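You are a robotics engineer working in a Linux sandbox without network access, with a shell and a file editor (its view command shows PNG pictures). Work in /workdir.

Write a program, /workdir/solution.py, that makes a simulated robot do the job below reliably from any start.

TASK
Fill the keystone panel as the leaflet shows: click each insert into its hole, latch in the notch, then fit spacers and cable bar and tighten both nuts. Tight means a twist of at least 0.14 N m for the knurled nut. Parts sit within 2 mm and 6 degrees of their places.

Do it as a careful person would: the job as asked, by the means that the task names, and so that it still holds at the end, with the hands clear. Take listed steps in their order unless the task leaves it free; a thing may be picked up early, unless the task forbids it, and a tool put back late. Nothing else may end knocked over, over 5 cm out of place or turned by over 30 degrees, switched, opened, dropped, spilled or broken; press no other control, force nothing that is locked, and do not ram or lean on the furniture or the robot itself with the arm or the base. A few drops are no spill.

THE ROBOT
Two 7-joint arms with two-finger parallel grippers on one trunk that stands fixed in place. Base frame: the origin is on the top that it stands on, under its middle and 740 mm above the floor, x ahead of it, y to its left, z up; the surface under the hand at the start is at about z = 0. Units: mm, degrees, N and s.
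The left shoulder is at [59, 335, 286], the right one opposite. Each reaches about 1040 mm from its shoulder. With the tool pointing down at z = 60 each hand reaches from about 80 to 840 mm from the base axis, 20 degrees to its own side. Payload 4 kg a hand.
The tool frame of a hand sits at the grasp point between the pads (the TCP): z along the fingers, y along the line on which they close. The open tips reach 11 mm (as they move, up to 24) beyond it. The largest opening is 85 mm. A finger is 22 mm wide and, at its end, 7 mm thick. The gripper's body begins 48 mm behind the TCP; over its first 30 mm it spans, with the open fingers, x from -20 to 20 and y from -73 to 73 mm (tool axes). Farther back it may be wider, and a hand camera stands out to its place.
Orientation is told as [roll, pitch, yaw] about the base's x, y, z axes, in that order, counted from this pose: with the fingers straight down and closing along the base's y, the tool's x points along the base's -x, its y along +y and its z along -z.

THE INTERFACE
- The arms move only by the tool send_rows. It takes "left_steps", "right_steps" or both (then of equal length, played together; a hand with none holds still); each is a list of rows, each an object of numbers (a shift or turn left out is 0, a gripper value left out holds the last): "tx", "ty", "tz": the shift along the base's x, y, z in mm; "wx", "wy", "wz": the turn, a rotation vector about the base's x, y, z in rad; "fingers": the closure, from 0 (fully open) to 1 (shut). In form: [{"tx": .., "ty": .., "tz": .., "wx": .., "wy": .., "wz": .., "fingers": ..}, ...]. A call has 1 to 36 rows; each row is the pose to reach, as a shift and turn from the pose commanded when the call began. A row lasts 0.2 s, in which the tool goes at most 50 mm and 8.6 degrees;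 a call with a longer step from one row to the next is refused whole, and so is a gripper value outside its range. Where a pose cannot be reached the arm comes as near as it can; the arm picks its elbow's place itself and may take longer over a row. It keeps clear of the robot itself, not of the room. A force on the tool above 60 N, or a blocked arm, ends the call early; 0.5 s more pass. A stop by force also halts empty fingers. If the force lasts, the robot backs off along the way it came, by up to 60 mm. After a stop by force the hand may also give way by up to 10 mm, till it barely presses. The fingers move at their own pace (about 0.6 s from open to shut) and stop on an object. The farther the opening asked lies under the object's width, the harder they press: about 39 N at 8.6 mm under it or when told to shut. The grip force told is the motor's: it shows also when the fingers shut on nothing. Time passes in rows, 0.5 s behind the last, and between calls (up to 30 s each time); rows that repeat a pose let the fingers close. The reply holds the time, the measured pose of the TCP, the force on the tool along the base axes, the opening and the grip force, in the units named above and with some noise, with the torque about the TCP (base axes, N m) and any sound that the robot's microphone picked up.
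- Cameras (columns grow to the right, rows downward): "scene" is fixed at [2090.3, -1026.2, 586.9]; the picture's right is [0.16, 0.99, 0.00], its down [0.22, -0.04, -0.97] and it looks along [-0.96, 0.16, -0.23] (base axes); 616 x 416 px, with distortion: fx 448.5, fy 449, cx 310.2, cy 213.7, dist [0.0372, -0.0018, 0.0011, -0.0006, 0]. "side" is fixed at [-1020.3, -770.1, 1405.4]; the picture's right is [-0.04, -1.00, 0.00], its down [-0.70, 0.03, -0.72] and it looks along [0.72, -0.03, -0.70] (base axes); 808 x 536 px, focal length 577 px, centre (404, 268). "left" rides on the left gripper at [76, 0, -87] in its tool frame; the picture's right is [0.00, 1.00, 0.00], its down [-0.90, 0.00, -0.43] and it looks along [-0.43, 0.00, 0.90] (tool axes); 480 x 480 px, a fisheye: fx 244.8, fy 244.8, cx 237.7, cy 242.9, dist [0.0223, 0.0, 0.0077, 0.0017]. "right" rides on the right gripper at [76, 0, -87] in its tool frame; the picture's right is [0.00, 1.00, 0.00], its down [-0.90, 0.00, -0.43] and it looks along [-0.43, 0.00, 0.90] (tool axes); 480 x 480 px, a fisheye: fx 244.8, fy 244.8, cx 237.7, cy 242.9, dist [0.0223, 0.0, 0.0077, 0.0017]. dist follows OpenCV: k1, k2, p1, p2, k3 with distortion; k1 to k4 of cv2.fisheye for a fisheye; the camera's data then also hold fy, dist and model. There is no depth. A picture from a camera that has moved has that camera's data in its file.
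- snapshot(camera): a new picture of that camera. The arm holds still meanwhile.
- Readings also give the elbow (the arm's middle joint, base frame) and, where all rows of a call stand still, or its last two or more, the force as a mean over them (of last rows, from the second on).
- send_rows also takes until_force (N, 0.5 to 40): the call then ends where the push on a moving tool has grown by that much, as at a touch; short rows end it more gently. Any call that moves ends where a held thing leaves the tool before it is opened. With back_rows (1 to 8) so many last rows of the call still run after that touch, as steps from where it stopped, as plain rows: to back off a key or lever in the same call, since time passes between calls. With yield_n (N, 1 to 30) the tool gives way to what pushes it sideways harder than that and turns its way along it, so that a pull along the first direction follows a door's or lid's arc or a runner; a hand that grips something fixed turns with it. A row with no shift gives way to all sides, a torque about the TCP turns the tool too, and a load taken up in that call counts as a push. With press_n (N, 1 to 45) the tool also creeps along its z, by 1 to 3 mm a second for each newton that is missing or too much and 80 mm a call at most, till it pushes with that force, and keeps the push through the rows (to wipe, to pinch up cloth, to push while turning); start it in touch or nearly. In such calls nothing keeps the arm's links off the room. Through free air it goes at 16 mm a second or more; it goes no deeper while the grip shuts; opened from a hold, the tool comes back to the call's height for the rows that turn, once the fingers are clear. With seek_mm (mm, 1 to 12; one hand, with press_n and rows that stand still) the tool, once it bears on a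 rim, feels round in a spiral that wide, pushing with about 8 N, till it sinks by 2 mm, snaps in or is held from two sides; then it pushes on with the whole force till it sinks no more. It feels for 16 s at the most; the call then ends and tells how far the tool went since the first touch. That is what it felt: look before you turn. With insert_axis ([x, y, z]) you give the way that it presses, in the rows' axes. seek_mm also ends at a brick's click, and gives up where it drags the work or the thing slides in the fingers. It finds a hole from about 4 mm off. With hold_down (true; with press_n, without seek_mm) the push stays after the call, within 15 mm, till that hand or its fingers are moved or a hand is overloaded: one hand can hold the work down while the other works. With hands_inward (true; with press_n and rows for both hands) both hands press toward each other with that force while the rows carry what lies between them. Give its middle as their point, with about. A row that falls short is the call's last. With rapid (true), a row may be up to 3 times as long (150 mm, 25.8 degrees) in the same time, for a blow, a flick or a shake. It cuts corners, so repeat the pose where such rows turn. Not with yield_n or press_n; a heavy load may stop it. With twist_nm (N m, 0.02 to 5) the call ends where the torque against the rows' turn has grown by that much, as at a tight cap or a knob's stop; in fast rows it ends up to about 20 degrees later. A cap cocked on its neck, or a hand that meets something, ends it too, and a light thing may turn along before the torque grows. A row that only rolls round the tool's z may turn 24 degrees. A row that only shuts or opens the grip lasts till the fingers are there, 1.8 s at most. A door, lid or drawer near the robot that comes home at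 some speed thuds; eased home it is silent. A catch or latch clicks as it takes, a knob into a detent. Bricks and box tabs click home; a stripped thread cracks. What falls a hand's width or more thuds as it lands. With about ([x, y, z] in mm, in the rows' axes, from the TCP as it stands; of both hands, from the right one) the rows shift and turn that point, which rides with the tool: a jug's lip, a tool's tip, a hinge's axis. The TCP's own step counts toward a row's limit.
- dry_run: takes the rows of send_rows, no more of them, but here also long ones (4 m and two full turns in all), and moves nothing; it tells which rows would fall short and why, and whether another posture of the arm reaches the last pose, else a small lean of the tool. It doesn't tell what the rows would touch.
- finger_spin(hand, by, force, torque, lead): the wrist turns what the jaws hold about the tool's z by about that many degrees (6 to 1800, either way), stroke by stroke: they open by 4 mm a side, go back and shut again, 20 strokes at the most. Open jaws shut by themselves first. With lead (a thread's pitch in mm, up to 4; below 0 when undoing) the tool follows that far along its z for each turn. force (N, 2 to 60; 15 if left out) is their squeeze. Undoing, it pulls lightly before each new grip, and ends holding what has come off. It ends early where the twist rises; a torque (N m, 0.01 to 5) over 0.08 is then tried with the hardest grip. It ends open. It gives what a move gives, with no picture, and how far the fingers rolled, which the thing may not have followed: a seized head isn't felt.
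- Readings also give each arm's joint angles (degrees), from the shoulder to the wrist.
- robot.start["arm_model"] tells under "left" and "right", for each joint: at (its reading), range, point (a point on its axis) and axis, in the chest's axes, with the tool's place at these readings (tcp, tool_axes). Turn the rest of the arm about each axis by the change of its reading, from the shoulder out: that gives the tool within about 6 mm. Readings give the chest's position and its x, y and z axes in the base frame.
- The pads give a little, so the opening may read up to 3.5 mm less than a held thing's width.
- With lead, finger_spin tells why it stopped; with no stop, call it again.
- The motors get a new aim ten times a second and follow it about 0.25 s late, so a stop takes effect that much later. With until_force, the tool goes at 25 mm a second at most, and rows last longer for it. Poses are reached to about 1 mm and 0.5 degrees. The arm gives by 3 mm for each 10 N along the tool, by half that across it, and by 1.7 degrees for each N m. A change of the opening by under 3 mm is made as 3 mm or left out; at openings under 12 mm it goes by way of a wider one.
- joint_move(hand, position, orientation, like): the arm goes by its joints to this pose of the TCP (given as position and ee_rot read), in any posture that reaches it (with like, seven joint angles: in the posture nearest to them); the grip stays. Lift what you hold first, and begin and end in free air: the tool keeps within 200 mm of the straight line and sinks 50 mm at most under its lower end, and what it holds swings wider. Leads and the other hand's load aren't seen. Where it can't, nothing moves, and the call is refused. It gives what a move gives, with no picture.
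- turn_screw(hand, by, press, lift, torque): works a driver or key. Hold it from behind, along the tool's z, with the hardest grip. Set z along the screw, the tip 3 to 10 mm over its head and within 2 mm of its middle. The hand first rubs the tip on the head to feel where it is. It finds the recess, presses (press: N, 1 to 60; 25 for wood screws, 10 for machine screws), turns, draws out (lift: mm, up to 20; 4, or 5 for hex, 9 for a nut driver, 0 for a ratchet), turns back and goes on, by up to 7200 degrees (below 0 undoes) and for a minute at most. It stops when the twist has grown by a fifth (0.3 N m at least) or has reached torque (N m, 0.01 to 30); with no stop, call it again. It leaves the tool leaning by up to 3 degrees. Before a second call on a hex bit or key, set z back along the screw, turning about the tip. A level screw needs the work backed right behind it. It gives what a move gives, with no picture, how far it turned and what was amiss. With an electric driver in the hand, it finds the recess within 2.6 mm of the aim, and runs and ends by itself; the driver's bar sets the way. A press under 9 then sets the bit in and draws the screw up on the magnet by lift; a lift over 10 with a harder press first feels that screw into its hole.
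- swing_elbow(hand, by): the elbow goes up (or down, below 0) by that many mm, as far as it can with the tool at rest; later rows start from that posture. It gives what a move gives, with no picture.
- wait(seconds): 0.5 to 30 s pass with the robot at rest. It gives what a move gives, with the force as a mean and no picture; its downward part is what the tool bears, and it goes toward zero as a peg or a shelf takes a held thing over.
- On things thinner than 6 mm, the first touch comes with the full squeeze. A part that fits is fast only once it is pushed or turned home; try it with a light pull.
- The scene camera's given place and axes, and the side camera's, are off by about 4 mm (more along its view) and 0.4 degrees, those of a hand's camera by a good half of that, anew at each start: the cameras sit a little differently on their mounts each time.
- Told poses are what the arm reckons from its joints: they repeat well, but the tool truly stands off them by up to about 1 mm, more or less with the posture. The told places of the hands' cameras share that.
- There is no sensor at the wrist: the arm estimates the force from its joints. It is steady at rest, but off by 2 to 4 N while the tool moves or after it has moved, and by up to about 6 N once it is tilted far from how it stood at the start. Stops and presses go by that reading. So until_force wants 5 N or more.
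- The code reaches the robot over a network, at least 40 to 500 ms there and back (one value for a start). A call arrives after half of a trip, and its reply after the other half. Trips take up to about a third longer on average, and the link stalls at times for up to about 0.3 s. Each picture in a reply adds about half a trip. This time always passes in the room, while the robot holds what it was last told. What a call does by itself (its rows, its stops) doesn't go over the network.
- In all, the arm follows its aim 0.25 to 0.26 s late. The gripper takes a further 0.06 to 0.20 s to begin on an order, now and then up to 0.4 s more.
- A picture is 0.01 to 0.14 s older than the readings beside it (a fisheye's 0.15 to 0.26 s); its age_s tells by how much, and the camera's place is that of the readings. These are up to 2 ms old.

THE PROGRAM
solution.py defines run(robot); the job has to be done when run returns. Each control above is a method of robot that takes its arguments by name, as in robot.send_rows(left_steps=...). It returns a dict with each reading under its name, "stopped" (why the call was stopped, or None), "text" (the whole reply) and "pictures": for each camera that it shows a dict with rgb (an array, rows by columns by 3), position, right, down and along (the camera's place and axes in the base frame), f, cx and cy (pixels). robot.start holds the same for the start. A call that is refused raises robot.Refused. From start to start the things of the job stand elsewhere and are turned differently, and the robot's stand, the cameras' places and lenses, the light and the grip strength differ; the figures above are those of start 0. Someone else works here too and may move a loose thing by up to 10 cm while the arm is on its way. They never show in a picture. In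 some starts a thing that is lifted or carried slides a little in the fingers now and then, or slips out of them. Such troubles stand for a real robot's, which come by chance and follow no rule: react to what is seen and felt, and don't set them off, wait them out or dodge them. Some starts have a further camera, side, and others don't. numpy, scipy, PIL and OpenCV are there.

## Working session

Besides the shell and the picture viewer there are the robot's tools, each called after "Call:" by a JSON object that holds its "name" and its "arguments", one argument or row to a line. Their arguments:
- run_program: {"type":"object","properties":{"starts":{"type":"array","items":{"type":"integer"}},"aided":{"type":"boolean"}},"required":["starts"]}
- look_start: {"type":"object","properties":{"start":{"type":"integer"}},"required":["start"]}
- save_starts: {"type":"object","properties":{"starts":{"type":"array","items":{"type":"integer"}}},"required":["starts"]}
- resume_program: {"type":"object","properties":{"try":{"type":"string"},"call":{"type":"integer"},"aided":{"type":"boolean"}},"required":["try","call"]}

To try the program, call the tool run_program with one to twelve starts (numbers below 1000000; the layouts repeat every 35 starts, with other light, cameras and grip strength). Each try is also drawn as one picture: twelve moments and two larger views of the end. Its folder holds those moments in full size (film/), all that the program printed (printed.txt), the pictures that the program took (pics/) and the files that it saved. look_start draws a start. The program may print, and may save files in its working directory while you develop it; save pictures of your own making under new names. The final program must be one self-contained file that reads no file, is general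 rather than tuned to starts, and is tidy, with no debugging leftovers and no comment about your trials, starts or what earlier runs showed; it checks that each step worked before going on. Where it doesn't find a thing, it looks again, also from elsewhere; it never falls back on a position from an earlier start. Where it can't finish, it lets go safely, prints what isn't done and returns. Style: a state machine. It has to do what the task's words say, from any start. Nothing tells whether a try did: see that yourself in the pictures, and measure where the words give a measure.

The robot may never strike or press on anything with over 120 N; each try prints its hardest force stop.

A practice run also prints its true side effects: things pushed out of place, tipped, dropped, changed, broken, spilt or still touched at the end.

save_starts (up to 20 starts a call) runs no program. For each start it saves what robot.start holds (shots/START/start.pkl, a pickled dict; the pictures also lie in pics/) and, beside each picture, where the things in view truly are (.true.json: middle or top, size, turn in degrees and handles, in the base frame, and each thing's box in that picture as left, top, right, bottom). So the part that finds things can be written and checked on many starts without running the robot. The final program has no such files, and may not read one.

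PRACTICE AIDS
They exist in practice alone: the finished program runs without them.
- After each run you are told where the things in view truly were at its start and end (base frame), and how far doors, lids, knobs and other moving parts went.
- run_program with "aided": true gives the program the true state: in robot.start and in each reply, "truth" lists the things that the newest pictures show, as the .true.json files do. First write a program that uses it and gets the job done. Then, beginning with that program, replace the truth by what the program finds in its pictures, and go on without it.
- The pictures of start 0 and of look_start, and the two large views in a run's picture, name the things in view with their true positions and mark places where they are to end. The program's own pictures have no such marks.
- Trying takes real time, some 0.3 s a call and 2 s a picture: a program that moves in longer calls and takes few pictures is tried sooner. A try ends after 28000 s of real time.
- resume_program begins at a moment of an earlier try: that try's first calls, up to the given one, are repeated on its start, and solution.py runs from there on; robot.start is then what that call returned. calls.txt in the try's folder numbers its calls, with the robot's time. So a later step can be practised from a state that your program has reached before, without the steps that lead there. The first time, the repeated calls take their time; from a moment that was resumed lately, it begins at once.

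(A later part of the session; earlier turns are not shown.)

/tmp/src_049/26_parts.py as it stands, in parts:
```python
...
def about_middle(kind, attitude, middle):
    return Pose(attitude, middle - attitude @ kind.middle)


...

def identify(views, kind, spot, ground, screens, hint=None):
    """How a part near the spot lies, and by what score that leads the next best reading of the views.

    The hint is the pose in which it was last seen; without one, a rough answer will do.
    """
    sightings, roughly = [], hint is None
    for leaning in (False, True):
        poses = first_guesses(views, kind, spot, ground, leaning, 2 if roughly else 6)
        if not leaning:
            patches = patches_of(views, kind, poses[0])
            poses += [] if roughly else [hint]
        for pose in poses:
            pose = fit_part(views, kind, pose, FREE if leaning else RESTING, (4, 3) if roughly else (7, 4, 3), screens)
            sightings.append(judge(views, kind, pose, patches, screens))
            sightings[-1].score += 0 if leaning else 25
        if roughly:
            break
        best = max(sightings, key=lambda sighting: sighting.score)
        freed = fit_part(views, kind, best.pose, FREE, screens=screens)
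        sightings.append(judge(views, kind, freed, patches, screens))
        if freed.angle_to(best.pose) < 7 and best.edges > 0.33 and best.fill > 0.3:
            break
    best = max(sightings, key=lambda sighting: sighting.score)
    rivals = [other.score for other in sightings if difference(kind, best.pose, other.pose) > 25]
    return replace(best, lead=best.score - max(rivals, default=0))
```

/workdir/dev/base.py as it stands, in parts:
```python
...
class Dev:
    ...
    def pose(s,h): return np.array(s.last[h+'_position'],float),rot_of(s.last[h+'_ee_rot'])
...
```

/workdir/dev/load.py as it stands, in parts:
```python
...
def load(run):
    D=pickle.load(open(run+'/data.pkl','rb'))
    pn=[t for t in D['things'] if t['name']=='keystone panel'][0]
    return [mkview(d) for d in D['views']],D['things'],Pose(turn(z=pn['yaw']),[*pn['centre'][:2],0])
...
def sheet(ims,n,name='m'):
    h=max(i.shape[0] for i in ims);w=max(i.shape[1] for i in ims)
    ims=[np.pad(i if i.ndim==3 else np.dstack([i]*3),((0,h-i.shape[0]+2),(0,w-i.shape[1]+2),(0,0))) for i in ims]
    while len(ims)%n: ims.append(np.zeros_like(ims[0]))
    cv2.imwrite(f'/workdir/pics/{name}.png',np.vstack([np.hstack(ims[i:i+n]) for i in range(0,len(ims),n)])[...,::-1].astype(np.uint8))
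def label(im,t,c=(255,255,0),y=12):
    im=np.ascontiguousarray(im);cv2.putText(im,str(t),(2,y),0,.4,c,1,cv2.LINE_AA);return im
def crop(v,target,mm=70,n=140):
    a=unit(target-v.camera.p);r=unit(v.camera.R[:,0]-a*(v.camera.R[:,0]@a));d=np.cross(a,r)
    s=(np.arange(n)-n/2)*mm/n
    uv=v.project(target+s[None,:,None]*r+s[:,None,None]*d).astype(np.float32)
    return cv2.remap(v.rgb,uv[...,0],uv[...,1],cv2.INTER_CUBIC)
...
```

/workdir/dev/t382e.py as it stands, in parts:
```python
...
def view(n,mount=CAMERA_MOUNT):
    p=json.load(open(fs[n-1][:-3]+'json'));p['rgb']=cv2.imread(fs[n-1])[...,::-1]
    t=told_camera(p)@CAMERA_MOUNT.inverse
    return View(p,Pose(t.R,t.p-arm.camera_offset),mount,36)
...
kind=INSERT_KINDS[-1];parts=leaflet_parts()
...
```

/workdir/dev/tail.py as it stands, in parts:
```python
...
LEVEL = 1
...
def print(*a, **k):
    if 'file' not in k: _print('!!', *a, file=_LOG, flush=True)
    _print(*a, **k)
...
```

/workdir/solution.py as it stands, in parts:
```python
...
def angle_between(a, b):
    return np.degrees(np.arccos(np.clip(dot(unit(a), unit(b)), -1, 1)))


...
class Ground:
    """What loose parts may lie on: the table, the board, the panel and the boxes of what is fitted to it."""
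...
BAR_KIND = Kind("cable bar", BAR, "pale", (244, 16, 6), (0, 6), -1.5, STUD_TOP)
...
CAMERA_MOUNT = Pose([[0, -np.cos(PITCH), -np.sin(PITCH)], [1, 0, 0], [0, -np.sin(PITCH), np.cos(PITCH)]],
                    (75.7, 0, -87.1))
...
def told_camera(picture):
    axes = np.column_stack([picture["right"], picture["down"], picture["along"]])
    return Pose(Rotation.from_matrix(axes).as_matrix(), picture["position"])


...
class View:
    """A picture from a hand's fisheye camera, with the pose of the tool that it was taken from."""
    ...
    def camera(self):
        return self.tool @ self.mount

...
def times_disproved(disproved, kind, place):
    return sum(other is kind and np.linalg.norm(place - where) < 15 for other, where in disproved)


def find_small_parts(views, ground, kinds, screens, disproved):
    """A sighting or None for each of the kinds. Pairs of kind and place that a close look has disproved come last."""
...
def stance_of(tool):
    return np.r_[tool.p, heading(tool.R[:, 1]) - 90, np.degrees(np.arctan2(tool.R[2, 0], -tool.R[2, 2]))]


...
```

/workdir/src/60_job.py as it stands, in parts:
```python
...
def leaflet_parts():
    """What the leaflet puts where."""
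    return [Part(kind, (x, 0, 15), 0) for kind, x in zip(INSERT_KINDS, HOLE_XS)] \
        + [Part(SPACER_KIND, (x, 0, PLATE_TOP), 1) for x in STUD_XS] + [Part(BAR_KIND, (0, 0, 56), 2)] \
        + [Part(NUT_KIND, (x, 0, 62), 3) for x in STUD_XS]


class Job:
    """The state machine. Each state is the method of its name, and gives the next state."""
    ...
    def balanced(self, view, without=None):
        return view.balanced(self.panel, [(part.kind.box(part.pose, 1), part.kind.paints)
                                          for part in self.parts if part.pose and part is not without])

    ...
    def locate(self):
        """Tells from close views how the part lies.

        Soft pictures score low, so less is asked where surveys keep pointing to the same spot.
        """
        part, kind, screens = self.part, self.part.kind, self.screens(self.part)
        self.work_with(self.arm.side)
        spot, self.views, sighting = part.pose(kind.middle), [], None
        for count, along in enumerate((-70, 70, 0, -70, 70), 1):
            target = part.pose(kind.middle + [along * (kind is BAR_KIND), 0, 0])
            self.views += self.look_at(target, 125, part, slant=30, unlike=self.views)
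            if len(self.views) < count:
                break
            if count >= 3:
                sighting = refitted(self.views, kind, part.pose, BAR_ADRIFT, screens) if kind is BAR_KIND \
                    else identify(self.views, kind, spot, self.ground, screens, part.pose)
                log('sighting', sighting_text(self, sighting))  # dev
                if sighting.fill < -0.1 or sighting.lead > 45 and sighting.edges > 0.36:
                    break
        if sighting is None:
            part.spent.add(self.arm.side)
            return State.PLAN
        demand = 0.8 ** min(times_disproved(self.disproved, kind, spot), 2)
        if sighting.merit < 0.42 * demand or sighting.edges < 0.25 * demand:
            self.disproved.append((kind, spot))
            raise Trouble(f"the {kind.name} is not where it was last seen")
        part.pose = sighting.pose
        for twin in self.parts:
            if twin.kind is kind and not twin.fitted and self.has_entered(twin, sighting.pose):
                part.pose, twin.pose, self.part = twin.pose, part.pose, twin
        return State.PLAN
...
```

```bash
cd /workdir && grep -n "identify(" src/*.py && python - <<'E'
def sub(f,old,new):
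    s=open(f).read();assert old in s,old;open(f,'w').write(s.replace(old,new))
f='src/26_parts.py'
sub(f,"screens, hint=None):","screens, hints=()):")
sub(f,"The hint is the pose in which it was last seen; without one, a rough answer will do.","The hints are poses in which it was seen before; without any, a rough answer will do.")
sub(f,"[], hint is None","[], not hints")
sub(f,"poses += [] if roughly else [hint]","poses += hints")
f='src/60_job.py'
sub(f,"spot, self.views, sighting = part.pose(kind.middle), [], None","spot, hints, self.views, sighting = part.pose(kind.middle), [part.pose], [], None")
sub(f,"""self.ground, screens, part.pose)
""","""self.ground, screens, hints)
                hints.append(sighting.pose)
""")
sub(f,"demand = 0.8 ** min(times_disproved(self.disproved, kind, spot), 2)","demand = 0.75 if times_disproved(self.disproved, kind, spot) > 1 else 1.0")
E
sed -n '/def locate/,/return State.PLAN$/p' src/60_job.py | head -22; cat > dev/t382f.py <<'E'
__name__='x'
exec(open('/workdir/dev/t382e.py').read())
sighting_text=lambda j,s:'';LEVEL=0
def attempt(J,w,pose,m):
    it=iter(range(w-4,w+1));J.look_at=lambda *a,**k:[view(next(it),m).balanced(panel,known)];J.part.pose=pose
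    try: J.locate();p=J.part.pose;return ('ok',p(kind.middle).round().astype(int).tolist(),int(angle_between(p.R[:,2],np.array([.61,.79,0]))),int(angle_between(p.R[:,1],np.array([.79,-.61,0]))))
    except Trouble: return 'rejected'
def job():
    J=Job.__new__(Job);J.parts=leaflet_parts();J.part=J.parts[7];J.panel=panel;J.disproved=[];J.arm=NS(side='right');J.work_with=lambda s:None;return J
for a,w in ((119,144),(144,169)):
    S=[view(k,mount).balanced(panel,known) for k in range(a+1,a+21)]
    h=find_small_parts(S,Ground(panel),[q.kind for q in parts[7:] if q.kind is not BAR_KIND],sc,[])[0]
    print(w,attempt(job(),w,h.pose,mount))
print(119,attempt(job(),119,h.pose,mount))
J=job();print('empty',[attempt(J,w,about_middle(kind,np.eye(3),np.array([310,-215,9.])),mount) for w in (119,144,169,194)])
E
python dev/t382f.py; ./build.sh; awk 'length>120' solution.py | wc -l; grep -c "# dev\|truth\|open(" solution.py; md5sum solution.py; rm -rf /tmp/src_049; cp -r src /tmp/src_049
```

```text
src/26_parts.py:126:def identify(views, kind, spot, ground, screens, hint=None):
src/28_survey.py:85:        sighting = identify(near, kind, spot, ground, screens) if near and count else None
src/60_job.py:242:                    else identify(self.views, kind, spot, self.ground, screens, part.pose)
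    def locate(self):
        """Tells from close views how the part lies.

        Soft pictures score low, so less is asked where surveys keep pointing to the same spot.
        """
        part, kind, screens = self.part, self.part.kind, self.screens(self.part)
        self.work_with(self.arm.side)
        spot, hints, self.views, sighting = part.pose(kind.middle), [part.pose], [], None
        for count, along in enumerate((-70, 70, 0, -70, 70), 1):
            target = part.pose(kind.middle + [along * (kind is BAR_KIND), 0, 0])
            self.views += self.look_at(target, 125, part, slant=30, unlike=self.views)
            if len(self.views) < count:
                break
            if count >= 3:
                sighting = refitted(self.views, kind, part.pose, BAR_ADRIFT, screens) if kind is BAR_KIND \
                    else identify(self.views, kind, spot, self.ground, screens, hints)
                hints.append(sighting.pose)
                log('sighting', sighting_text(self, sighting))  # dev
                if sighting.fill < -0.1 or sighting.lead > 45 and sighting.edges > 0.36:
                    break
        if sighting is None:
            part.spent.add(self.arm.side)
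offset [0.2  0.87 1.3 ]
[470.06 -99.89  -0.  ] [-2.48  0.77  3.13]
144 ('ok', [276, -196, 9], 0, 0)
169 ('ok', [275, -196, 9], 0, 1)
119 ('ok', [276, -196, 9], 0, 1)
empty ['rejected', 'rejected', 'rejected', 'rejected']
2178 solution.py
0
0
7d513ac8b03041ed290a2c7ee23ca021  solution.py
```

Call:
{"name": "run_program", "arguments": {
  "starts": [384,351,352,353,355,357,359,364,366,374,380,417]
}}

```text
start 384: the program ran to its end; ended at 1558 s after 898 calls; force stops 0; side effects: none; picture: runs/050_start384/film.png
truly, at the start (base frame, mm): bar spacer middle [631.0, 7.0, 34.0], turned -109.0 degrees; bar spacer middle [718.0, -190.0, 20.0], turned -83.0 degrees; cable bar middle [470.0, 36.0, 26.0], turned 0.0 degrees; panel jack middle [616.0, -210.0, 9.0], turned -23.0 degrees; panel jack middle [137.0, -95.0, 9.0], turned 62.0 degrees; panel jack middle [330.0, -26.0, 31.0], turned 12.0 degrees; coax coupler middle [498.0, -26.0, 31.0], turned -5.0 degrees; panel jack middle [197.0, -171.0, 9.0], turned 176.0 degrees; panel jack middle [667.0, -61.0, 23.0], turned 54.0 degrees; panel jack middle [537.0, -198.0, 9.0], turned -2.0 degrees; blanking insert middle [155.0, -55.0, 9.0], turned -105.0 degrees; knurled nut middle [774.0, -29.0, 8.0], turned 139.0 degrees; knurled nut middle [642.0, -147.0, 9.0], turned 149.0 degrees; keystone panel leaflet middle [431.0, 193.0, 133.0], turned 6.0 degrees; panel work board middle [470.0, -38.0, 14.0], turned 0.0 degrees; keystone panel middle [470.0, -100.0, 41.0], turned 0.0 degrees
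truly, at the end (base frame, mm): bar spacer middle [358.0, -99.0, 36.0], turned -107.0 degrees; bar spacer middle [582.0, -99.0, 36.0], turned -69.0 degrees; cable bar middle [470.0, -100.0, 59.0], turned 0.0 degrees; panel jack middle [386.0, -100.0, 32.0], turned 0.0 degrees; panel jack middle [410.0, -100.0, 32.0], turned -1.0 degrees; panel jack middle [434.0, -100.0, 32.0], turned 0.0 degrees; coax coupler middle [458.0, -100.0, 32.0], turned -1.0 degrees; panel jack middle [482.0, -100.0, 32.0], turned -1.0 degrees; panel jack middle [506.0, -100.0, 32.0], turned 0.0 degrees; panel jack middle [530.0, -100.0, 32.0], turned 0.0 degrees; blanking insert middle [554.0, -100.0, 26.0], turned 0.0 degrees; knurled nut middle [582.0, -100.0, 69.0], turned 88.0 degrees; knurled nut middle [358.0, -100.0, 69.0], turned 172.0 degrees; panel work board middle [470.0, -38.0, 14.0], turned 0.0 degrees; keystone panel middle [470.0, -100.0, 41.0], turned 0.0 degrees; keystone panel leaflet middle [431.0, 193.0, 133.0], turned 6.0 degrees
The panel is filled and both nuts are tight.

start 351: the program ran to its end; ended at 1524 s after 841 calls; force stops 0; side effects: none; picture: runs/050_start351/film.png
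truly, at the start (base frame, mm): bar spacer middle [592.0, -161.0, 6.0], turned 180.0 degrees; bar spacer middle [792.0, -85.0, 20.0], turned -179.0 degrees; cable bar middle [470.0, 36.0, 26.0], turned 0.0 degrees; panel jack middle [748.0, 18.0, 23.0], turned -30.0 degrees; panel jack middle [243.0, 16.0, 23.0], turned 152.0 degrees; panel jack middle [330.0, -26.0, 31.0], turned 12.0 degrees; coax coupler middle [498.0, -26.0, 31.0], turned -5.0 degrees; panel jack middle [413.0, -25.0, 23.0], turned 110.0 degrees; panel jack middle [272.0, -98.0, 23.0], turned 101.0 degrees; panel jack middle [195.0, 21.0, 23.0], turned 179.0 degrees; blanking insert middle [302.0, -206.0, 9.0], turned 54.0 degrees; knurled nut middle [790.0, -13.0, 8.0], turned -179.0 degrees; knurled nut middle [703.0, -170.0, 8.0], turned 73.0 degrees; keystone panel leaflet middle [473.0, 188.0, 133.0], turned -2.0 degrees; panel work board middle [470.0, -38.0, 14.0], turned 0.0 degrees; keystone panel middle [470.0, -100.0, 41.0], turned 0.0 degrees
truly, at the end (base frame, mm): bar spacer middle [359.0, -99.0, 36.0], turned -125.0 degrees; bar spacer middle [582.0, -100.0, 36.0], turned -176.0 degrees; cable bar middle [470.0, -100.0, 59.0], turned 0.0 degrees; panel jack middle [386.0, -100.0, 32.0], turned -1.0 degrees; panel jack middle [410.0, -100.0, 33.0], turned -1.0 degrees; panel jack middle [434.0, -100.0, 32.0], turned -1.0 degrees; coax coupler middle [458.0, -100.0, 32.0], turned 0.0 degrees; panel jack middle [482.0, -100.0, 32.0], turned 0.0 degrees; panel jack middle [506.0, -100.0, 32.0], turned 0.0 degrees; panel jack middle [530.0, -101.0, 32.0], turned -1.0 degrees; blanking insert middle [554.0, -101.0, 26.0], turned 0.0 degrees; knurled nut middle [582.0, -101.0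, 69.0], turned -153.0 degrees; knurled nut middle [358.0, -99.0, 69.0], turned 79.0 degrees; keystone panel middle [470.0, -100.0, 41.0], turned 0.0 degrees; panel work board middle [470.0, -38.0, 14.0], turned 0.0 degrees; keystone panel leaflet middle [473.0, 188.0, 133.0], turned -2.0 degrees
The panel is filled and both nuts are tight.

start 352: the program ran to its end; ended at 1762 s after 946 calls; force stops 0; side effects: none; picture: runs/050_start352/film.png
truly, at the start (base frame, mm): bar spacer middle [383.0, -172.0, 20.0], turned -6.0 degrees; bar spacer middle [755.0, -130.0, 34.0], turned -53.0 degrees; cable bar middle [470.0, 36.0, 26.0], turned 0.0 degrees; panel jack middle [422.0, -160.0, 9.0], turned 46.0 degrees; panel jack middle [204.0, -171.0, 9.0], turned -152.0 degrees; panel jack middle [330.0, -26.0, 31.0], turned 12.0 degrees; coax coupler middle [498.0, -26.0, 31.0], turned -5.0 degrees; panel jack middle [316.0, 30.0, 23.0], turned -120.0 degrees; panel jack middle [694.0, 32.0, 23.0], turned -110.0 degrees; panel jack middle [241.0, 41.0, 23.0], turned -168.0 degrees; blanking insert middle [125.0, -103.0, 9.0], turned -129.0 degrees; knurled nut middle [647.0, -12.0, 22.0], turned -130.0 degrees; knurled nut middle [771.0, 24.0, 8.0], turned 77.0 degrees; keystone panel leaflet middle [470.0, 193.0, 133.0], turned -1.0 degrees; panel work board middle [470.0, -38.0, 14.0], turned 0.0 degrees; keystone panel middle [470.0, -100.0, 41.0], turned 0.0 degrees
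truly, at the end (base frame, mm): bar spacer middle [358.0, -100.0, 36.0], turned 9.0 degrees; bar spacer middle [582.0, -100.0, 36.0], turned -38.0 degrees; cable bar middle [470.0, -100.0, 59.0], turned 0.0 degrees; panel jack middle [386.0, -100.0, 33.0], turned 0.0 degrees; panel jack middle [410.0, -100.0, 32.0], turned 0.0 degrees; panel jack middle [434.0, -100.0, 32.0], turned 0.0 degrees; coax coupler middle [458.0, -100.0, 32.0], turned 0.0 degrees; panel jack middle [482.0, -100.0, 32.0], turned -1.0 degrees; panel jack middle [506.0, -100.0, 32.0], turned 0.0 degrees; panel jack middle [530.0, -101.0, 32.0], turned 0.0 degrees; blanking insert middle [554.0, -101.0, 26.0], turned 0.0 degrees; knurled nut middle [358.0, -99.0, 69.0], turned -137.0 degrees; knurled nut middle [582.0, -101.0, 69.0], turned 26.0 degrees; keystone panel middle [470.0, -100.0, 41.0], turned 0.0 degrees; panel work board middle [470.0, -38.0, 14.0], turned 0.0 degrees; keystone panel leaflet middle [470.0, 193.0, 133.0], turned -1.0 degrees
PICK: the right arm was stopped as it rose: stopped in row 4 (right hand): the held thing left the tool; the commanded pose is now the measured one
The panel is filled and both nuts are tight.

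start 353: the program ran to its end; ended at 1655 s after 939 calls; force stops 0; side effects: none; picture: runs/050_start353/film.png
truly, at the start (base frame, mm): bar spacer middle [664.0, -146.0, 20.0], turned -15.0 degrees; bar spacer middle [520.0, -191.0, 20.0], turned 25.0 degrees; cable bar middle [470.0, 36.0, 26.0], turned 0.0 degrees; panel jack middle [678.0, 31.0, 23.0], turned -59.0 degrees; panel jack middle [276.0, -10.0, 23.0], turned 116.0 degrees; panel jack middle [330.0, -26.0, 31.0], turned 12.0 degrees; coax coupler middle [498.0, -26.0, 31.0], turned -5.0 degrees; panel jack middle [207.0, -166.0, 9.0], turned -43.0 degrees; panel jack middle [721.0, -80.0, 23.0], turned -92.0 degrees; panel jack middle [146.0, -61.0, 9.0], turned 119.0 degrees; blanking insert middle [562.0, -189.0, 9.0], turned -49.0 degrees; knurled nut middle [714.0, -36.0, 22.0], turned -174.0 degrees; knurled nut middle [793.0, -94.0, 8.0], turned 38.0 degrees; keystone panel leaflet middle [466.0, 190.0, 133.0], turned -4.0 degrees; keystone panel middle [470.0, -100.0, 41.0], turned 0.0 degrees; panel work board middle [470.0, -38.0, 14.0], turned 0.0 degrees
truly, at the end (base frame, mm): bar spacer middle [581.0, -100.0, 36.0], turned -15.0 degrees; bar spacer middle [357.0, -100.0, 36.0], turned 39.0 degrees; cable bar middle [470.0, -100.0, 59.0], turned 0.0 degrees; panel jack middle [386.0, -100.0, 32.0], turned 0.0 degrees; panel jack middle [410.0, -100.0, 32.0], turned 0.0 degrees; panel jack middle [434.0, -100.0, 32.0], turned 0.0 degrees; coax coupler middle [458.0, -101.0, 32.0], turned 0.0 degrees; panel jack middle [482.0, -101.0, 32.0], turned 0.0 degrees; panel jack middle [506.0, -100.0, 32.0], turned 1.0 degrees; panel jack middle [530.0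, -101.0, 32.0], turned -1.0 degrees; blanking insert middle [554.0, -101.0, 26.0], turned 0.0 degrees; knurled nut middle [582.0, -101.0, 69.0], turned -142.0 degrees; keystone panel middle [470.0, -100.0, 41.0], turned 0.0 degrees; panel work board middle [470.0, -38.0, 14.0], turned 0.0 degrees; keystone panel leaflet middle [466.0, 190.0, 133.0], turned -4.0 degrees; packing tool board middle [800.0, -50.0, -178.0], turned 0.0 degrees
The panel is filled and both nuts are tight.

start 355: the program ran to its end; ended at 1559 s after 1003 calls; force stops 0; side effects: none; picture: runs/050_start355/film.png
truly, at the start (base frame, mm): bar spacer middle [741.0, 7.0, 20.0], turned -112.0 degrees; bar spacer middle [695.0, -53.0, 34.0], turned 82.0 degrees; cable bar middle [420.0, 36.0, 26.0], turned 0.0 degrees; panel jack middle [362.0, -199.0, 9.0], turned 11.0 degrees; panel jack middle [245.0, 3.0, 23.0], turned 171.0 degrees; panel jack middle [280.0, -26.0, 31.0], turned 12.0 degrees; coax coupler middle [448.0, -26.0, 31.0], turned -5.0 degrees; panel jack middle [502.0, -168.0, 9.0], turned -35.0 degrees; panel jack middle [683.0, -155.0, 15.0], turned -58.0 degrees; panel jack middle [643.0, 7.0, 23.0], turned -22.0 degrees; blanking insert middle [160.0, -18.0, 23.0], turned 73.0 degrees; knurled nut middle [665.0, 49.0, 22.0], turned 177.0 degrees; knurled nut middle [601.0, -183.0, 8.0], turned -23.0 degrees; keystone panel leaflet middle [401.0, 190.0, 133.0], turned -1.0 degrees; keystone panel middle [420.0, -100.0, 41.0], turned 0.0 degrees; panel work board middle [420.0, -38.0, 14.0], turned 0.0 degrees
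truly, at the end (base frame, mm): bar spacer middle [532.0, -100.0, 36.0], turned -113.0 degrees; bar spacer middle [308.0, -100.0, 36.0], turned 97.0 degrees; cable bar middle [420.0, -100.0, 59.0], turned 0.0 degrees; panel jack middle [336.0, -100.0, 32.0], turned 0.0 degrees; panel jack middle [360.0, -100.0, 32.0], turned 0.0 degrees; panel jack middle [384.0, -100.0, 32.0], turned 1.0 degrees; coax coupler middle [408.0, -100.0, 32.0], turned 0.0 degrees; panel jack middle [432.0, -100.0, 32.0], turned 0.0 degrees; panel jack middle [456.0, -100.0, 32.0], turned 0.0 degrees; panel jack middle [480.0, -100.0, 32.0], turned 1.0 degrees; blanking insert middle [504.0, -100.0, 26.0], turned 0.0 degrees; knurled nut middle [532.0, -100.0, 69.0], turned 137.0 degrees; knurled nut middle [308.0, -100.0, 69.0], turned -15.0 degrees; panel work board middle [420.0, -38.0, 14.0], turned 0.0 degrees; keystone panel middle [420.0, -100.0, 41.0], turned 0.0 degrees; keystone panel leaflet middle [401.0, 190.0, 133.0], turned -1.0 degrees
LOCATE: the blue jack is not where it was last seen
SLIP_ON: the spacer does not go down
The panel is filled and both nuts are tight.

start 357: the program ran to its end; ended at 1579 s after 1103 calls; force stops 0; side effects: none; picture: runs/050_start357/film.png
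truly, at the start (base frame, mm): bar spacer middle [449.0, -10.0, 34.0], turned -110.0 degrees; bar spacer middle [719.0, -13.0, 20.0], turned 96.0 degrees; cable bar middle [370.0, 36.0, 26.0], turned 0.0 degrees; panel jack middle [213.0, -162.0, 9.0], turned 135.0 degrees; panel jack middle [124.0, 47.0, 23.0], turned 130.0 degrees; panel jack middle [230.0, -26.0, 31.0], turned 12.0 degrees; coax coupler middle [398.0, -26.0, 31.0], turned -5.0 degrees; panel jack middle [438.0, -173.0, 9.0], turned -28.0 degrees; panel jack middle [197.0, 24.0, 23.0], turned -169.0 degrees; panel jack middle [484.0, -16.0, 23.0], turned 0.0 degrees; blanking insert middle [63.0, -12.0, 11.0], turned 150.0 degrees; knurled nut middle [714.0, -75.0, 8.0], turned -70.0 degrees; knurled nut middle [641.0, 5.0, 22.0], turned -153.0 degrees; keystone panel leaflet middle [370.0, 170.0, 133.0], turned 0.0 degrees; panel work board middle [370.0, -38.0, 14.0], turned 0.0 degrees; keystone panel middle [370.0, -100.0, 41.0], turned 0.0 degrees
truly, at the end (base frame, mm): bar spacer middle [449.0, -10.0, 34.0], turned -110.0 degrees; bar spacer middle [719.0, -13.0, 20.0], turned 96.0 degrees; cable bar middle [370.0, 36.0, 26.0], turned 0.0 degrees; panel jack middle [287.0, -100.0, 32.0], turned 0.0 degrees; panel jack middle [311.0, -100.0, 32.0], turned 0.0 degrees; panel jack middle [334.0, -100.0, 32.0], turned 0.0 degrees; coax coupler middle [358.0, -100.0, 32.0], turned 0.0 degrees; panel jack middle [382.0, -100.0, 32.0], turned 0.0 degrees; panel jack middle [407.0, -100.0, 32.0], turned 0.0 degrees; panel jack middle [430.0, -100.0, 32.0], turned 0.0 degrees; blanking insert middle [53.0, -14.0, 11.0], turned 159.0 degrees; knurled nut middle [714.0, -75.0, 8.0], turned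 -70.0 degrees; knurled nut middle [641.0, 5.0, 22.0], turned -153.0 degrees; keystone panel middle [370.0, -100.0, 41.0], turned 0.0 degrees; panel work board middle [370.0, -38.0, 14.0], turned 0.0 degrees; keystone panel leaflet middle [370.0, 170.0, 133.0], turned 0.0 degrees
PICK: the fingers did not close on the blanking insert as planned
LOCATE: the blanking insert is not where it was last seen
LOCATE: the blanking insert is not where it was last seen
Not done: blanking insert, spacer, spacer, cable bar, nut, nut

start 359: the program ran to its end; ended at 1588 s after 956 calls; force stops 0; side effects: none; picture: runs/050_start359/film.png
truly, at the start (base frame, mm): bar spacer middle [627.0, -74.0, 34.0], turned 166.0 degrees; bar spacer middle [797.0, -88.0, 20.0], turned -22.0 degrees; cable bar middle [470.0, 36.0, 26.0], turned 0.0 degrees; panel jack middle [724.0, -12.0, 23.0], turned 70.0 degrees; panel jack middle [276.0, 20.0, 23.0], turned -42.0 degrees; panel jack middle [330.0, -26.0, 31.0], turned 12.0 degrees; coax coupler middle [498.0, -26.0, 31.0], turned -5.0 degrees; panel jack middle [416.0, -191.0, 9.0], turned 41.0 degrees; panel jack middle [619.0, -37.0, 23.0], turned -163.0 degrees; panel jack middle [686.0, -71.0, 23.0], turned -106.0 degrees; blanking insert middle [219.0, -21.0, 23.0], turned 65.0 degrees; knurled nut middle [789.0, -49.0, 8.0], turned 33.0 degrees; knurled nut middle [646.0, -149.0, 8.0], turned -74.0 degrees; keystone panel leaflet middle [436.0, 178.0, 133.0], turned 0.0 degrees; panel work board middle [470.0, -38.0, 14.0], turned 0.0 degrees; keystone panel middle [470.0, -100.0, 41.0], turned 0.0 degrees
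truly, at the end (base frame, mm): bar spacer middle [358.0, -100.0, 36.0], turned -179.0 degrees; bar spacer middle [582.0, -100.0, 36.0], turned -17.0 degrees; cable bar middle [471.0, -100.0, 59.0], turned 0.0 degrees; panel jack middle [386.0, -100.0, 32.0], turned 0.0 degrees; panel jack middle [410.0, -100.0, 32.0], turned 0.0 degrees; panel jack middle [434.0, -100.0, 32.0], turned 0.0 degrees; coax coupler middle [458.0, -100.0, 32.0], turned 0.0 degrees; panel jack middle [482.0, -100.0, 32.0], turned 0.0 degrees; panel jack middle [506.0, -100.0, 32.0], turned 0.0 degrees; panel jack middle [530.0, -101.0, 32.0], turned 0.0 degrees; blanking insert middle [554.0, -101.0, 26.0], turned 0.0 degrees; knurled nut middle [582.0, -101.0, 69.0], turned -14.0 degrees; knurled nut middle [358.0, -99.0, 69.0], turned -62.0 degrees; keystone panel middle [470.0, -100.0, 41.0], turned 0.0 degrees; panel work board middle [470.0, -38.0, 14.0], turned 0.0 degrees; keystone panel leaflet middle [436.0, 178.0, 133.0], turned 0.0 degrees
truly, parts that move: brown shipping carton left bottom flap turns from 90 (shut) to 0 (open) degrees: 0 at the start, 0 to 0 on the way, 0 at the end; brown shipping carton front bottom flap turns from 90 (shut) to 0 (open) degrees: 0 at the start, 0 to 0 on the way, 0 at the end; brown shipping carton back bottom flap turns from 90 (shut) to 0 (open) degrees: 0 at the start, 0 to 0 on the way, 0 at the end; brown shipping carton right bottom flap turns from 90 (shut) to 0 (open) degrees: -0 at the start, -0 to -0 on the way, -0 at the end
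ALIGN: the green jack slid in the fingers
The panel is filled and both nuts are tight.

start 364: the program ran to its end; ended at 1981 s after 1198 calls; force stops 0; side effects: none; picture: runs/050_start364/film.png
truly, at the start (base frame, mm): bar spacer middle [261.0, -466.0, 20.0], turned 107.0 degrees; bar spacer middle [395.0, -517.0, 34.0], turned 134.0 degrees; cable bar middle [322.0, -201.0, 26.0], turned -45.0 degrees; panel jack middle [375.0, -550.0, 9.0], turned -25.0 degrees; panel jack middle [-16.0, -145.0, 9.0], turned 65.0 degrees; panel jack middle [179.0, -146.0, 31.0], turned -33.0 degrees; coax coupler middle [298.0, -265.0, 31.0], turned -50.0 degrees; panel jack middle [179.0, -45.0, 23.0], turned -104.0 degrees; panel jack middle [348.0, -510.0, 9.0], turned 165.0 degrees; panel jack middle [124.0, -279.0, 9.0], turned 120.0 degrees; blanking insert middle [216.0, -89.0, 23.0], turned -142.0 degrees; knurled nut middle [495.0, -457.0, 8.0], turned -52.0 degrees; knurled nut middle [333.0, -299.0, 22.0], turned 160.0 degrees; keystone panel leaflet middle [412.0, -79.0, 133.0], turned -44.0 degrees; panel work board middle [270.0, -253.0, 14.0], turned -45.0 degrees; keystone panel middle [226.0, -297.0, 41.0], turned -45.0 degrees
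truly, at the end (base frame, mm): bar spacer middle [147.0, -217.0, 36.0], turned -170.0 degrees; bar spacer middle [306.0, -375.0, 36.0], turned 142.0 degrees; cable bar middle [227.0, -296.0, 59.0], turned -45.0 degrees; panel jack middle [167.0, -238.0, 32.0], turned -44.0 degrees; panel jack middle [184.0, -255.0, 32.0], turned -45.0 degrees; panel jack middle [201.0, -272.0, 32.0], turned -44.0 degrees; coax coupler middle [218.0, -288.0, 32.0], turned -45.0 degrees; panel jack middle [235.0, -305.0, 32.0], turned -45.0 degrees; panel jack middle [252.0, -322.0, 32.0], turned -45.0 degrees; panel jack middle [269.0, -339.0, 32.0], turned -45.0 degrees; blanking insert middle [286.0, -356.0, 26.0], turned -45.0 degrees; knurled nut middle [306.0, -376.0, 69.0], turned -59.0 degrees; knurled nut middle [147.0, -218.0, 69.0], turned 121.0 degrees; panel work board middle [270.0, -253.0, 14.0], turned -45.0 degrees; keystone panel middle [227.0, -297.0, 41.0], turned -45.0 degrees; keystone panel leaflet middle [412.0, -79.0, 133.0], turned -44.0 degrees
truly, parts that move: brown shipping carton back bottom flap turns from 90 (shut) to 0 (open) degrees: 0 at the start, 0 to 0 on the way, 0 at the end; brown shipping carton left bottom flap turns from 90 (shut) to 0 (open) degrees: 0 at the start, 0 to 0 on the way, 0 at the end; brown shipping carton back wall turns from 90 (shut) to 0 (open) degrees: 178 at the start, 178 to 178 on the way, 178 at the end; brown shipping carton left wall turns from 90 (shut) to 0 (open) degrees: 2 at the start, 2 to 2 on the way, 2 at the end; brown shipping carton front bottom flap turns from 90 (shut) to 0 (open) degrees: 0 at the start, 0 to 0 on the way, 0 at the end; brown shipping carton right bottom flap turns from 90 (shut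) to 0 (open) degrees: -0 at the start, -0 to -0 on the way, -0 at the end
SET_DOWN: the right arm was stopped: stopped in row 14 (right hand): the held thing left the tool; the commanded pose is now the measured one
The panel is filled and both nuts are tight.

start 366: the program ran to its end; ended at 1607 s after 1029 calls; force stops 0; side effects: none; picture: runs/050_start366/film.png
truly, at the start (base frame, mm): bar spacer middle [396.0, -6.0, 34.0], turned -133.0 degrees; bar spacer middle [595.0, -193.0, 20.0], turned 78.0 degrees; cable bar middle [470.0, 36.0, 26.0], turned 0.0 degrees; panel jack middle [715.0, -50.0, 23.0], turned -7.0 degrees; panel jack middle [170.0, -158.0, 9.0], turned -149.0 degrees; panel jack middle [330.0, -26.0, 31.0], turned 12.0 degrees; coax coupler middle [498.0, -26.0, 31.0], turned -5.0 degrees; panel jack middle [553.0, -165.0, 9.0], turned -35.0 degrees; panel jack middle [414.0, -50.0, 23.0], turned 150.0 degrees; panel jack middle [274.0, 42.0, 23.0], turned -86.0 degrees; blanking insert middle [423.0, -160.0, 9.0], turned -5.0 degrees; knurled nut middle [652.0, -153.0, 10.0], turned -20.0 degrees; knurled nut middle [787.0, -31.0, 8.0], turned -18.0 degrees; keystone panel leaflet middle [440.0, 188.0, 133.0], turned -1.0 degrees; keystone panel middle [470.0, -100.0, 41.0], turned 0.0 degrees; panel work board middle [470.0, -38.0, 14.0], turned 0.0 degrees
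truly, at the end (base frame, mm): bar spacer middle [358.0, -99.0, 36.0], turned -136.0 degrees; bar spacer middle [582.0, -100.0, 36.0], turned 93.0 degrees; cable bar middle [470.0, -99.0, 59.0], turned 0.0 degrees; panel jack middle [386.0, -100.0, 32.0], turned 0.0 degrees; panel jack middle [410.0, -100.0, 32.0], turned 0.0 degrees; panel jack middle [434.0, -100.0, 33.0], turned 0.0 degrees; coax coupler middle [458.0, -100.0, 32.0], turned 0.0 degrees; panel jack middle [482.0, -100.0, 32.0], turned 0.0 degrees; panel jack middle [506.0, -100.0, 32.0], turned 1.0 degrees; panel jack middle [530.0, -100.0, 32.0], turned 0.0 degrees; blanking insert middle [554.0, -100.0, 26.0], turned 0.0 degrees; knurled nut middle [358.0, -99.0, 69.0], turned 106.0 degrees; knurled nut middle [582.0, -100.0, 69.0], turned -87.0 degrees; keystone panel middle [470.0, -100.0, 41.0], turned 0.0 degrees; panel work board middle [470.0, -38.0, 14.0], turned 0.0 degrees; keystone panel leaflet middle [440.0, 188.0, 133.0], turned -1.0 degrees
PICK: the right arm was stopped as it rose: stopped in row 4 (right hand): the held thing left the tool; the commanded pose is now the measured one
ALIGN: the right arm was stopped: stopped in row 6 (right hand): the held thing left the tool; the commanded pose is now the measured one
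The panel is filled and both nuts are tight.

start 374: the program ran to its end; ended at 2315 s after 1467 calls; force stops 0; side effects: none; picture: runs/050_start374/film.png
truly, at the start (base frame, mm): bar spacer middle [376.0, -570.0, 20.0], turned 57.0 degrees; bar spacer middle [433.0, -399.0, 34.0], turned -164.0 degrees; cable bar middle [393.0, -271.0, 26.0], turned -45.0 degrees; panel jack middle [513.0, -559.0, 23.0], turned -63.0 degrees; panel jack middle [39.0, -246.0, 9.0], turned -126.0 degrees; panel jack middle [250.0, -217.0, 31.0], turned -33.0 degrees; coax coupler middle [369.0, -335.0, 31.0], turned -50.0 degrees; panel jack middle [228.0, -118.0, 23.0], turned 159.0 degrees; panel jack middle [139.0, -213.0, 23.0], turned -71.0 degrees; panel jack middle [213.0, -176.0, 23.0], turned -176.0 degrees; blanking insert middle [312.0, -293.0, 23.0], turned 56.0 degrees; knurled nut middle [554.0, -601.0, 8.0], turned -103.0 degrees; knurled nut middle [557.0, -462.0, 22.0], turned -87.0 degrees; keystone panel leaflet middle [493.0, -149.0, 133.0], turned -50.0 degrees; keystone panel middle [297.0, -368.0, 41.0], turned -45.0 degrees; panel work board middle [341.0, -324.0, 14.0], turned -45.0 degrees
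truly, at the end (base frame, mm): bar spacer middle [376.0, -446.0, 36.0], turned 71.0 degrees; bar spacer middle [217.0, -288.0, 36.0], turned -163.0 degrees; cable bar middle [296.0, -367.0, 59.0], turned -45.0 degrees; panel jack middle [237.0, -308.0, 32.0], turned -45.0 degrees; panel jack middle [254.0, -325.0, 33.0], turned -45.0 degrees; panel jack middle [271.0, -342.0, 32.0], turned -45.0 degrees; coax coupler middle [288.0, -359.0, 32.0], turned -45.0 degrees; panel jack middle [305.0, -376.0, 32.0], turned -45.0 degrees; panel jack middle [322.0, -393.0, 32.0], turned -45.0 degrees; panel jack middle [339.0, -410.0, 33.0], turned -46.0 degrees; blanking insert middle [356.0, -427.0, 26.0], turned -45.0 degrees; knurled nut middle [376.0, -447.0, 69.0], turned -117.0 degrees; knurled nut middle [218.0, -288.0, 69.0], turned -108.0 degrees; panel work board middle [341.0, -324.0, 14.0], turned -45.0 degrees; keystone panel middle [297.0, -367.0, 41.0], turned -45.0 degrees; keystone panel leaflet middle [493.0, -149.0, 133.0], turned -50.0 degrees
truly, parts that move: brown shipping carton back bottom flap turns from 90 (shut) to 0 (open) degrees: 0 at the start, 0 to 0 on the way, 0 at the end; brown shipping carton left bottom flap turns from 90 (shut) to 0 (open) degrees: 0 at the start, 0 to 0 on the way, 0 at the end; brown shipping carton front bottom flap turns from 90 (shut) to 0 (open) degrees: 0 at the start, 0 to 0 on the way, 0 at the end; brown shipping carton right bottom flap turns from 90 (shut) to 0 (open) degrees: -0 at the start, -0 to -0 on the way, -0 at the end
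SET_DOWN: the right arm was stopped: stopped in row 12 (right hand): the held thing left the tool; the commanded pose is now the measured one
ALIGN: the left arm was stopped: stopped in row 5 (left hand): the held thing left the tool; the commanded pose is now the measured one
PICK: the fingers did not close on the coax coupler as planned
PICK: the fingers did not close on the coax coupler as planned
SET_DOWN: the right arm was stopped: stopped in row 15 (right hand): the held thing left the tool; the commanded pose is now the measured one
ALIGN: the right arm was stopped: stopped in row 8 (right hand): the held thing left the tool; the commanded pose is now the measured one
The panel is filled and both nuts are tight.

start 380: the program ran to its end; ended at 1642 s after 1014 calls; force stops 0; side effects: none; picture: runs/050_start380/film.png
truly, at the start (base frame, mm): bar spacer middle [586.0, -395.0, 34.0], turned 102.0 degrees; bar spacer middle [350.0, -486.0, 20.0], turned -135.0 degrees; cable bar middle [393.0, -201.0, 26.0], turned -45.0 degrees; panel jack middle [308.0, -381.0, 9.0], turned -48.0 degrees; panel jack middle [42.0, -142.0, 9.0], turned -112.0 degrees; panel jack middle [250.0, -146.0, 31.0], turned -33.0 degrees; coax coupler middle [369.0, -265.0, 31.0], turned -50.0 degrees; panel jack middle [90.0, -186.0, 9.0], turned -82.0 degrees; panel jack middle [399.0, -509.0, 9.0], turned 166.0 degrees; panel jack middle [78.0, -81.0, 17.0], turned 75.0 degrees; blanking insert middle [154.0, -91.0, 23.0], turned -85.0 degrees; knurled nut middle [418.0, -455.0, 22.0], turned -141.0 degrees; knurled nut middle [317.0, -464.0, 8.0], turned -6.0 degrees; keystone panel leaflet middle [501.0, -101.0, 133.0], turned -43.0 degrees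; keystone panel middle [297.0, -297.0, 41.0], turned -45.0 degrees; panel work board middle [341.0, -253.0, 14.0], turned -45.0 degrees
truly, at the end (base frame, mm): bar spacer middle [376.0, -376.0, 36.0], turned 102.0 degrees; bar spacer middle [217.0, -217.0, 36.0], turned -91.0 degrees; cable bar middle [297.0, -296.0, 59.0], turned -45.0 degrees; panel jack middle [237.0, -237.0, 32.0], turned -45.0 degrees; panel jack middle [254.0, -254.0, 32.0], turned -45.0 degrees; panel jack middle [271.0, -271.0, 32.0], turned -45.0 degrees; coax coupler middle [288.0, -288.0, 32.0], turned -45.0 degrees; panel jack middle [305.0, -305.0, 33.0], turned -45.0 degrees; panel jack middle [322.0, -322.0, 32.0], turned -45.0 degrees; panel jack middle [339.0, -339.0, 32.0], turned -45.0 degrees; blanking insert middle [356.0, -356.0, 26.0], turned -45.0 degrees; knurled nut middle [376.0, -376.0, 69.0], turned -166.0 degrees; knurled nut middle [218.0, -217.0, 69.0], turned 19.0 degrees; panel work board middle [341.0, -253.0, 14.0], turned -45.0 degrees; keystone panel middle [297.0, -297.0, 41.0], turned -45.0 degrees; keystone panel leaflet middle [501.0, -101.0, 133.0], turned -43.0 degrees
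The panel is filled and both nuts are tight.

start 417: the program ran to its end; ended at 1503 s after 874 calls; force stops 0; side effects: none; picture: runs/050_start417/film.png
truly, at the start (base frame, mm): bar spacer middle [644.0, -194.0, 20.0], turned 16.0 degrees; bar spacer middle [780.0, -23.0, 20.0], turned -132.0 degrees; cable bar middle [470.0, 36.0, 26.0], turned 0.0 degrees; panel jack middle [716.0, 26.0, 23.0], turned 127.0 degrees; panel jack middle [303.0, -87.0, 23.0], turned -2.0 degrees; panel jack middle [330.0, -26.0, 31.0], turned 12.0 degrees; coax coupler middle [498.0, -26.0, 31.0], turned -5.0 degrees; panel jack middle [159.0, -22.0, 9.0], turned 32.0 degrees; panel jack middle [806.0, -93.0, 9.0], turned 98.0 degrees; panel jack middle [538.0, -167.0, 10.0], turned -75.0 degrees; blanking insert middle [275.0, -196.0, 9.0], turned -130.0 degrees; knurled nut middle [679.0, -73.0, 22.0], turned 83.0 degrees; knurled nut middle [496.0, -152.0, 8.0], turned 87.0 degrees; keystone panel leaflet middle [453.0, 187.0, 133.0], turned -1.0 degrees; keystone panel middle [470.0, -100.0, 41.0], turned 0.0 degrees; panel work board middle [470.0, -38.0, 14.0], turned 0.0 degrees
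truly, at the end (base frame, mm): bar spacer middle [358.0, -99.0, 36.0], turned 40.0 degrees; bar spacer middle [581.0, -100.0, 36.0], turned -131.0 degrees; cable bar middle [469.0, -100.0, 59.0], turned 0.0 degrees; panel jack middle [386.0, -100.0, 32.0], turned -1.0 degrees; panel jack middle [410.0, -100.0, 32.0], turned 0.0 degrees; panel jack middle [434.0, -100.0, 32.0], turned 0.0 degrees; coax coupler middle [458.0, -100.0, 32.0], turned 0.0 degrees; panel jack middle [482.0, -100.0, 32.0], turned 0.0 degrees; panel jack middle [505.0, -100.0, 32.0], turned -1.0 degrees; panel jack middle [530.0, -100.0, 32.0], turned 0.0 degrees; blanking insert middle [554.0, -100.0, 26.0], turned -1.0 degrees; knurled nut middle [582.0, -100.0, 69.0], turned 52.0 degrees; knurled nut middle [358.0, -99.0, 69.0], turned 81.0 degrees; panel work board middle [470.0, -38.0, 14.0], turned 0.0 degrees; keystone panel middle [470.0, -100.0, 41.0], turned 0.0 degrees; keystone panel leaflet middle [453.0, 187.0, 133.0], turned -1.0 degrees
The panel is filled and both nuts are tight.
```

```bash
cd /workdir && cp solution.py /tmp/solution_050.py && cat > dev/t357.py <<'E'
import json
exec(open('/workdir/dev/load.py').read())
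num=lambda x:int(x.split('/')[-1].split('_')[0])
def pics(run): return sorted((x for x in glob.glob(f'/workdir/runs/{run}/pics/*.png') if num(x)>0),key=num)
def view(f,mount=CAMERA_MOUNT):
    p=json.load(open(f[:-3]+'json'));p['rgb']=cv2.imread(f)[...,::-1]
    return View(p,told_camera(p)@CAMERA_MOUNT.inverse,mount,36)
if __name__=='__main__':
    fs=pics('050_start357');n=0;waits=[]
    for i,l in enumerate(open('/workdir/runs/050_start357/calls.txt')):
        n+='snapshot' in l
        if 'wait' in l: waits.append((n,l.split()[0]))
    print(waits,len(fs));w=waits[0][0]
    ims=[label(crop(view(fs[k-1]),np.array([60,-12,11.]),90,236),k) for k in (w-3,w-2,w-1,w,waits[1][0]-1)]
    v=view(fs[w-1]);print(stance_of(v.tool))
    fs=pics('050_start353')
    for k,t in ((-10,358),(-9,358),(-8,358),(-2,582),(-1,582)):
        best=max(range(-16,0),key=lambda j:-abs(j-k))
        ims.append(label(cv2.resize(np.ascontiguousarray(view(fs[k]).rgb),(236,236),interpolation=cv2.INTER_AREA),('353',k,view(fs[k]).camera.p.round().astype(int).tolist())))
    sheet(ims,5)
E
python dev/t357.py
```

```text
[(112, '585'), (157, '723'), (222, '921')] 282
[ 81.55 -10.25  57.99   0.51  49.89]
```

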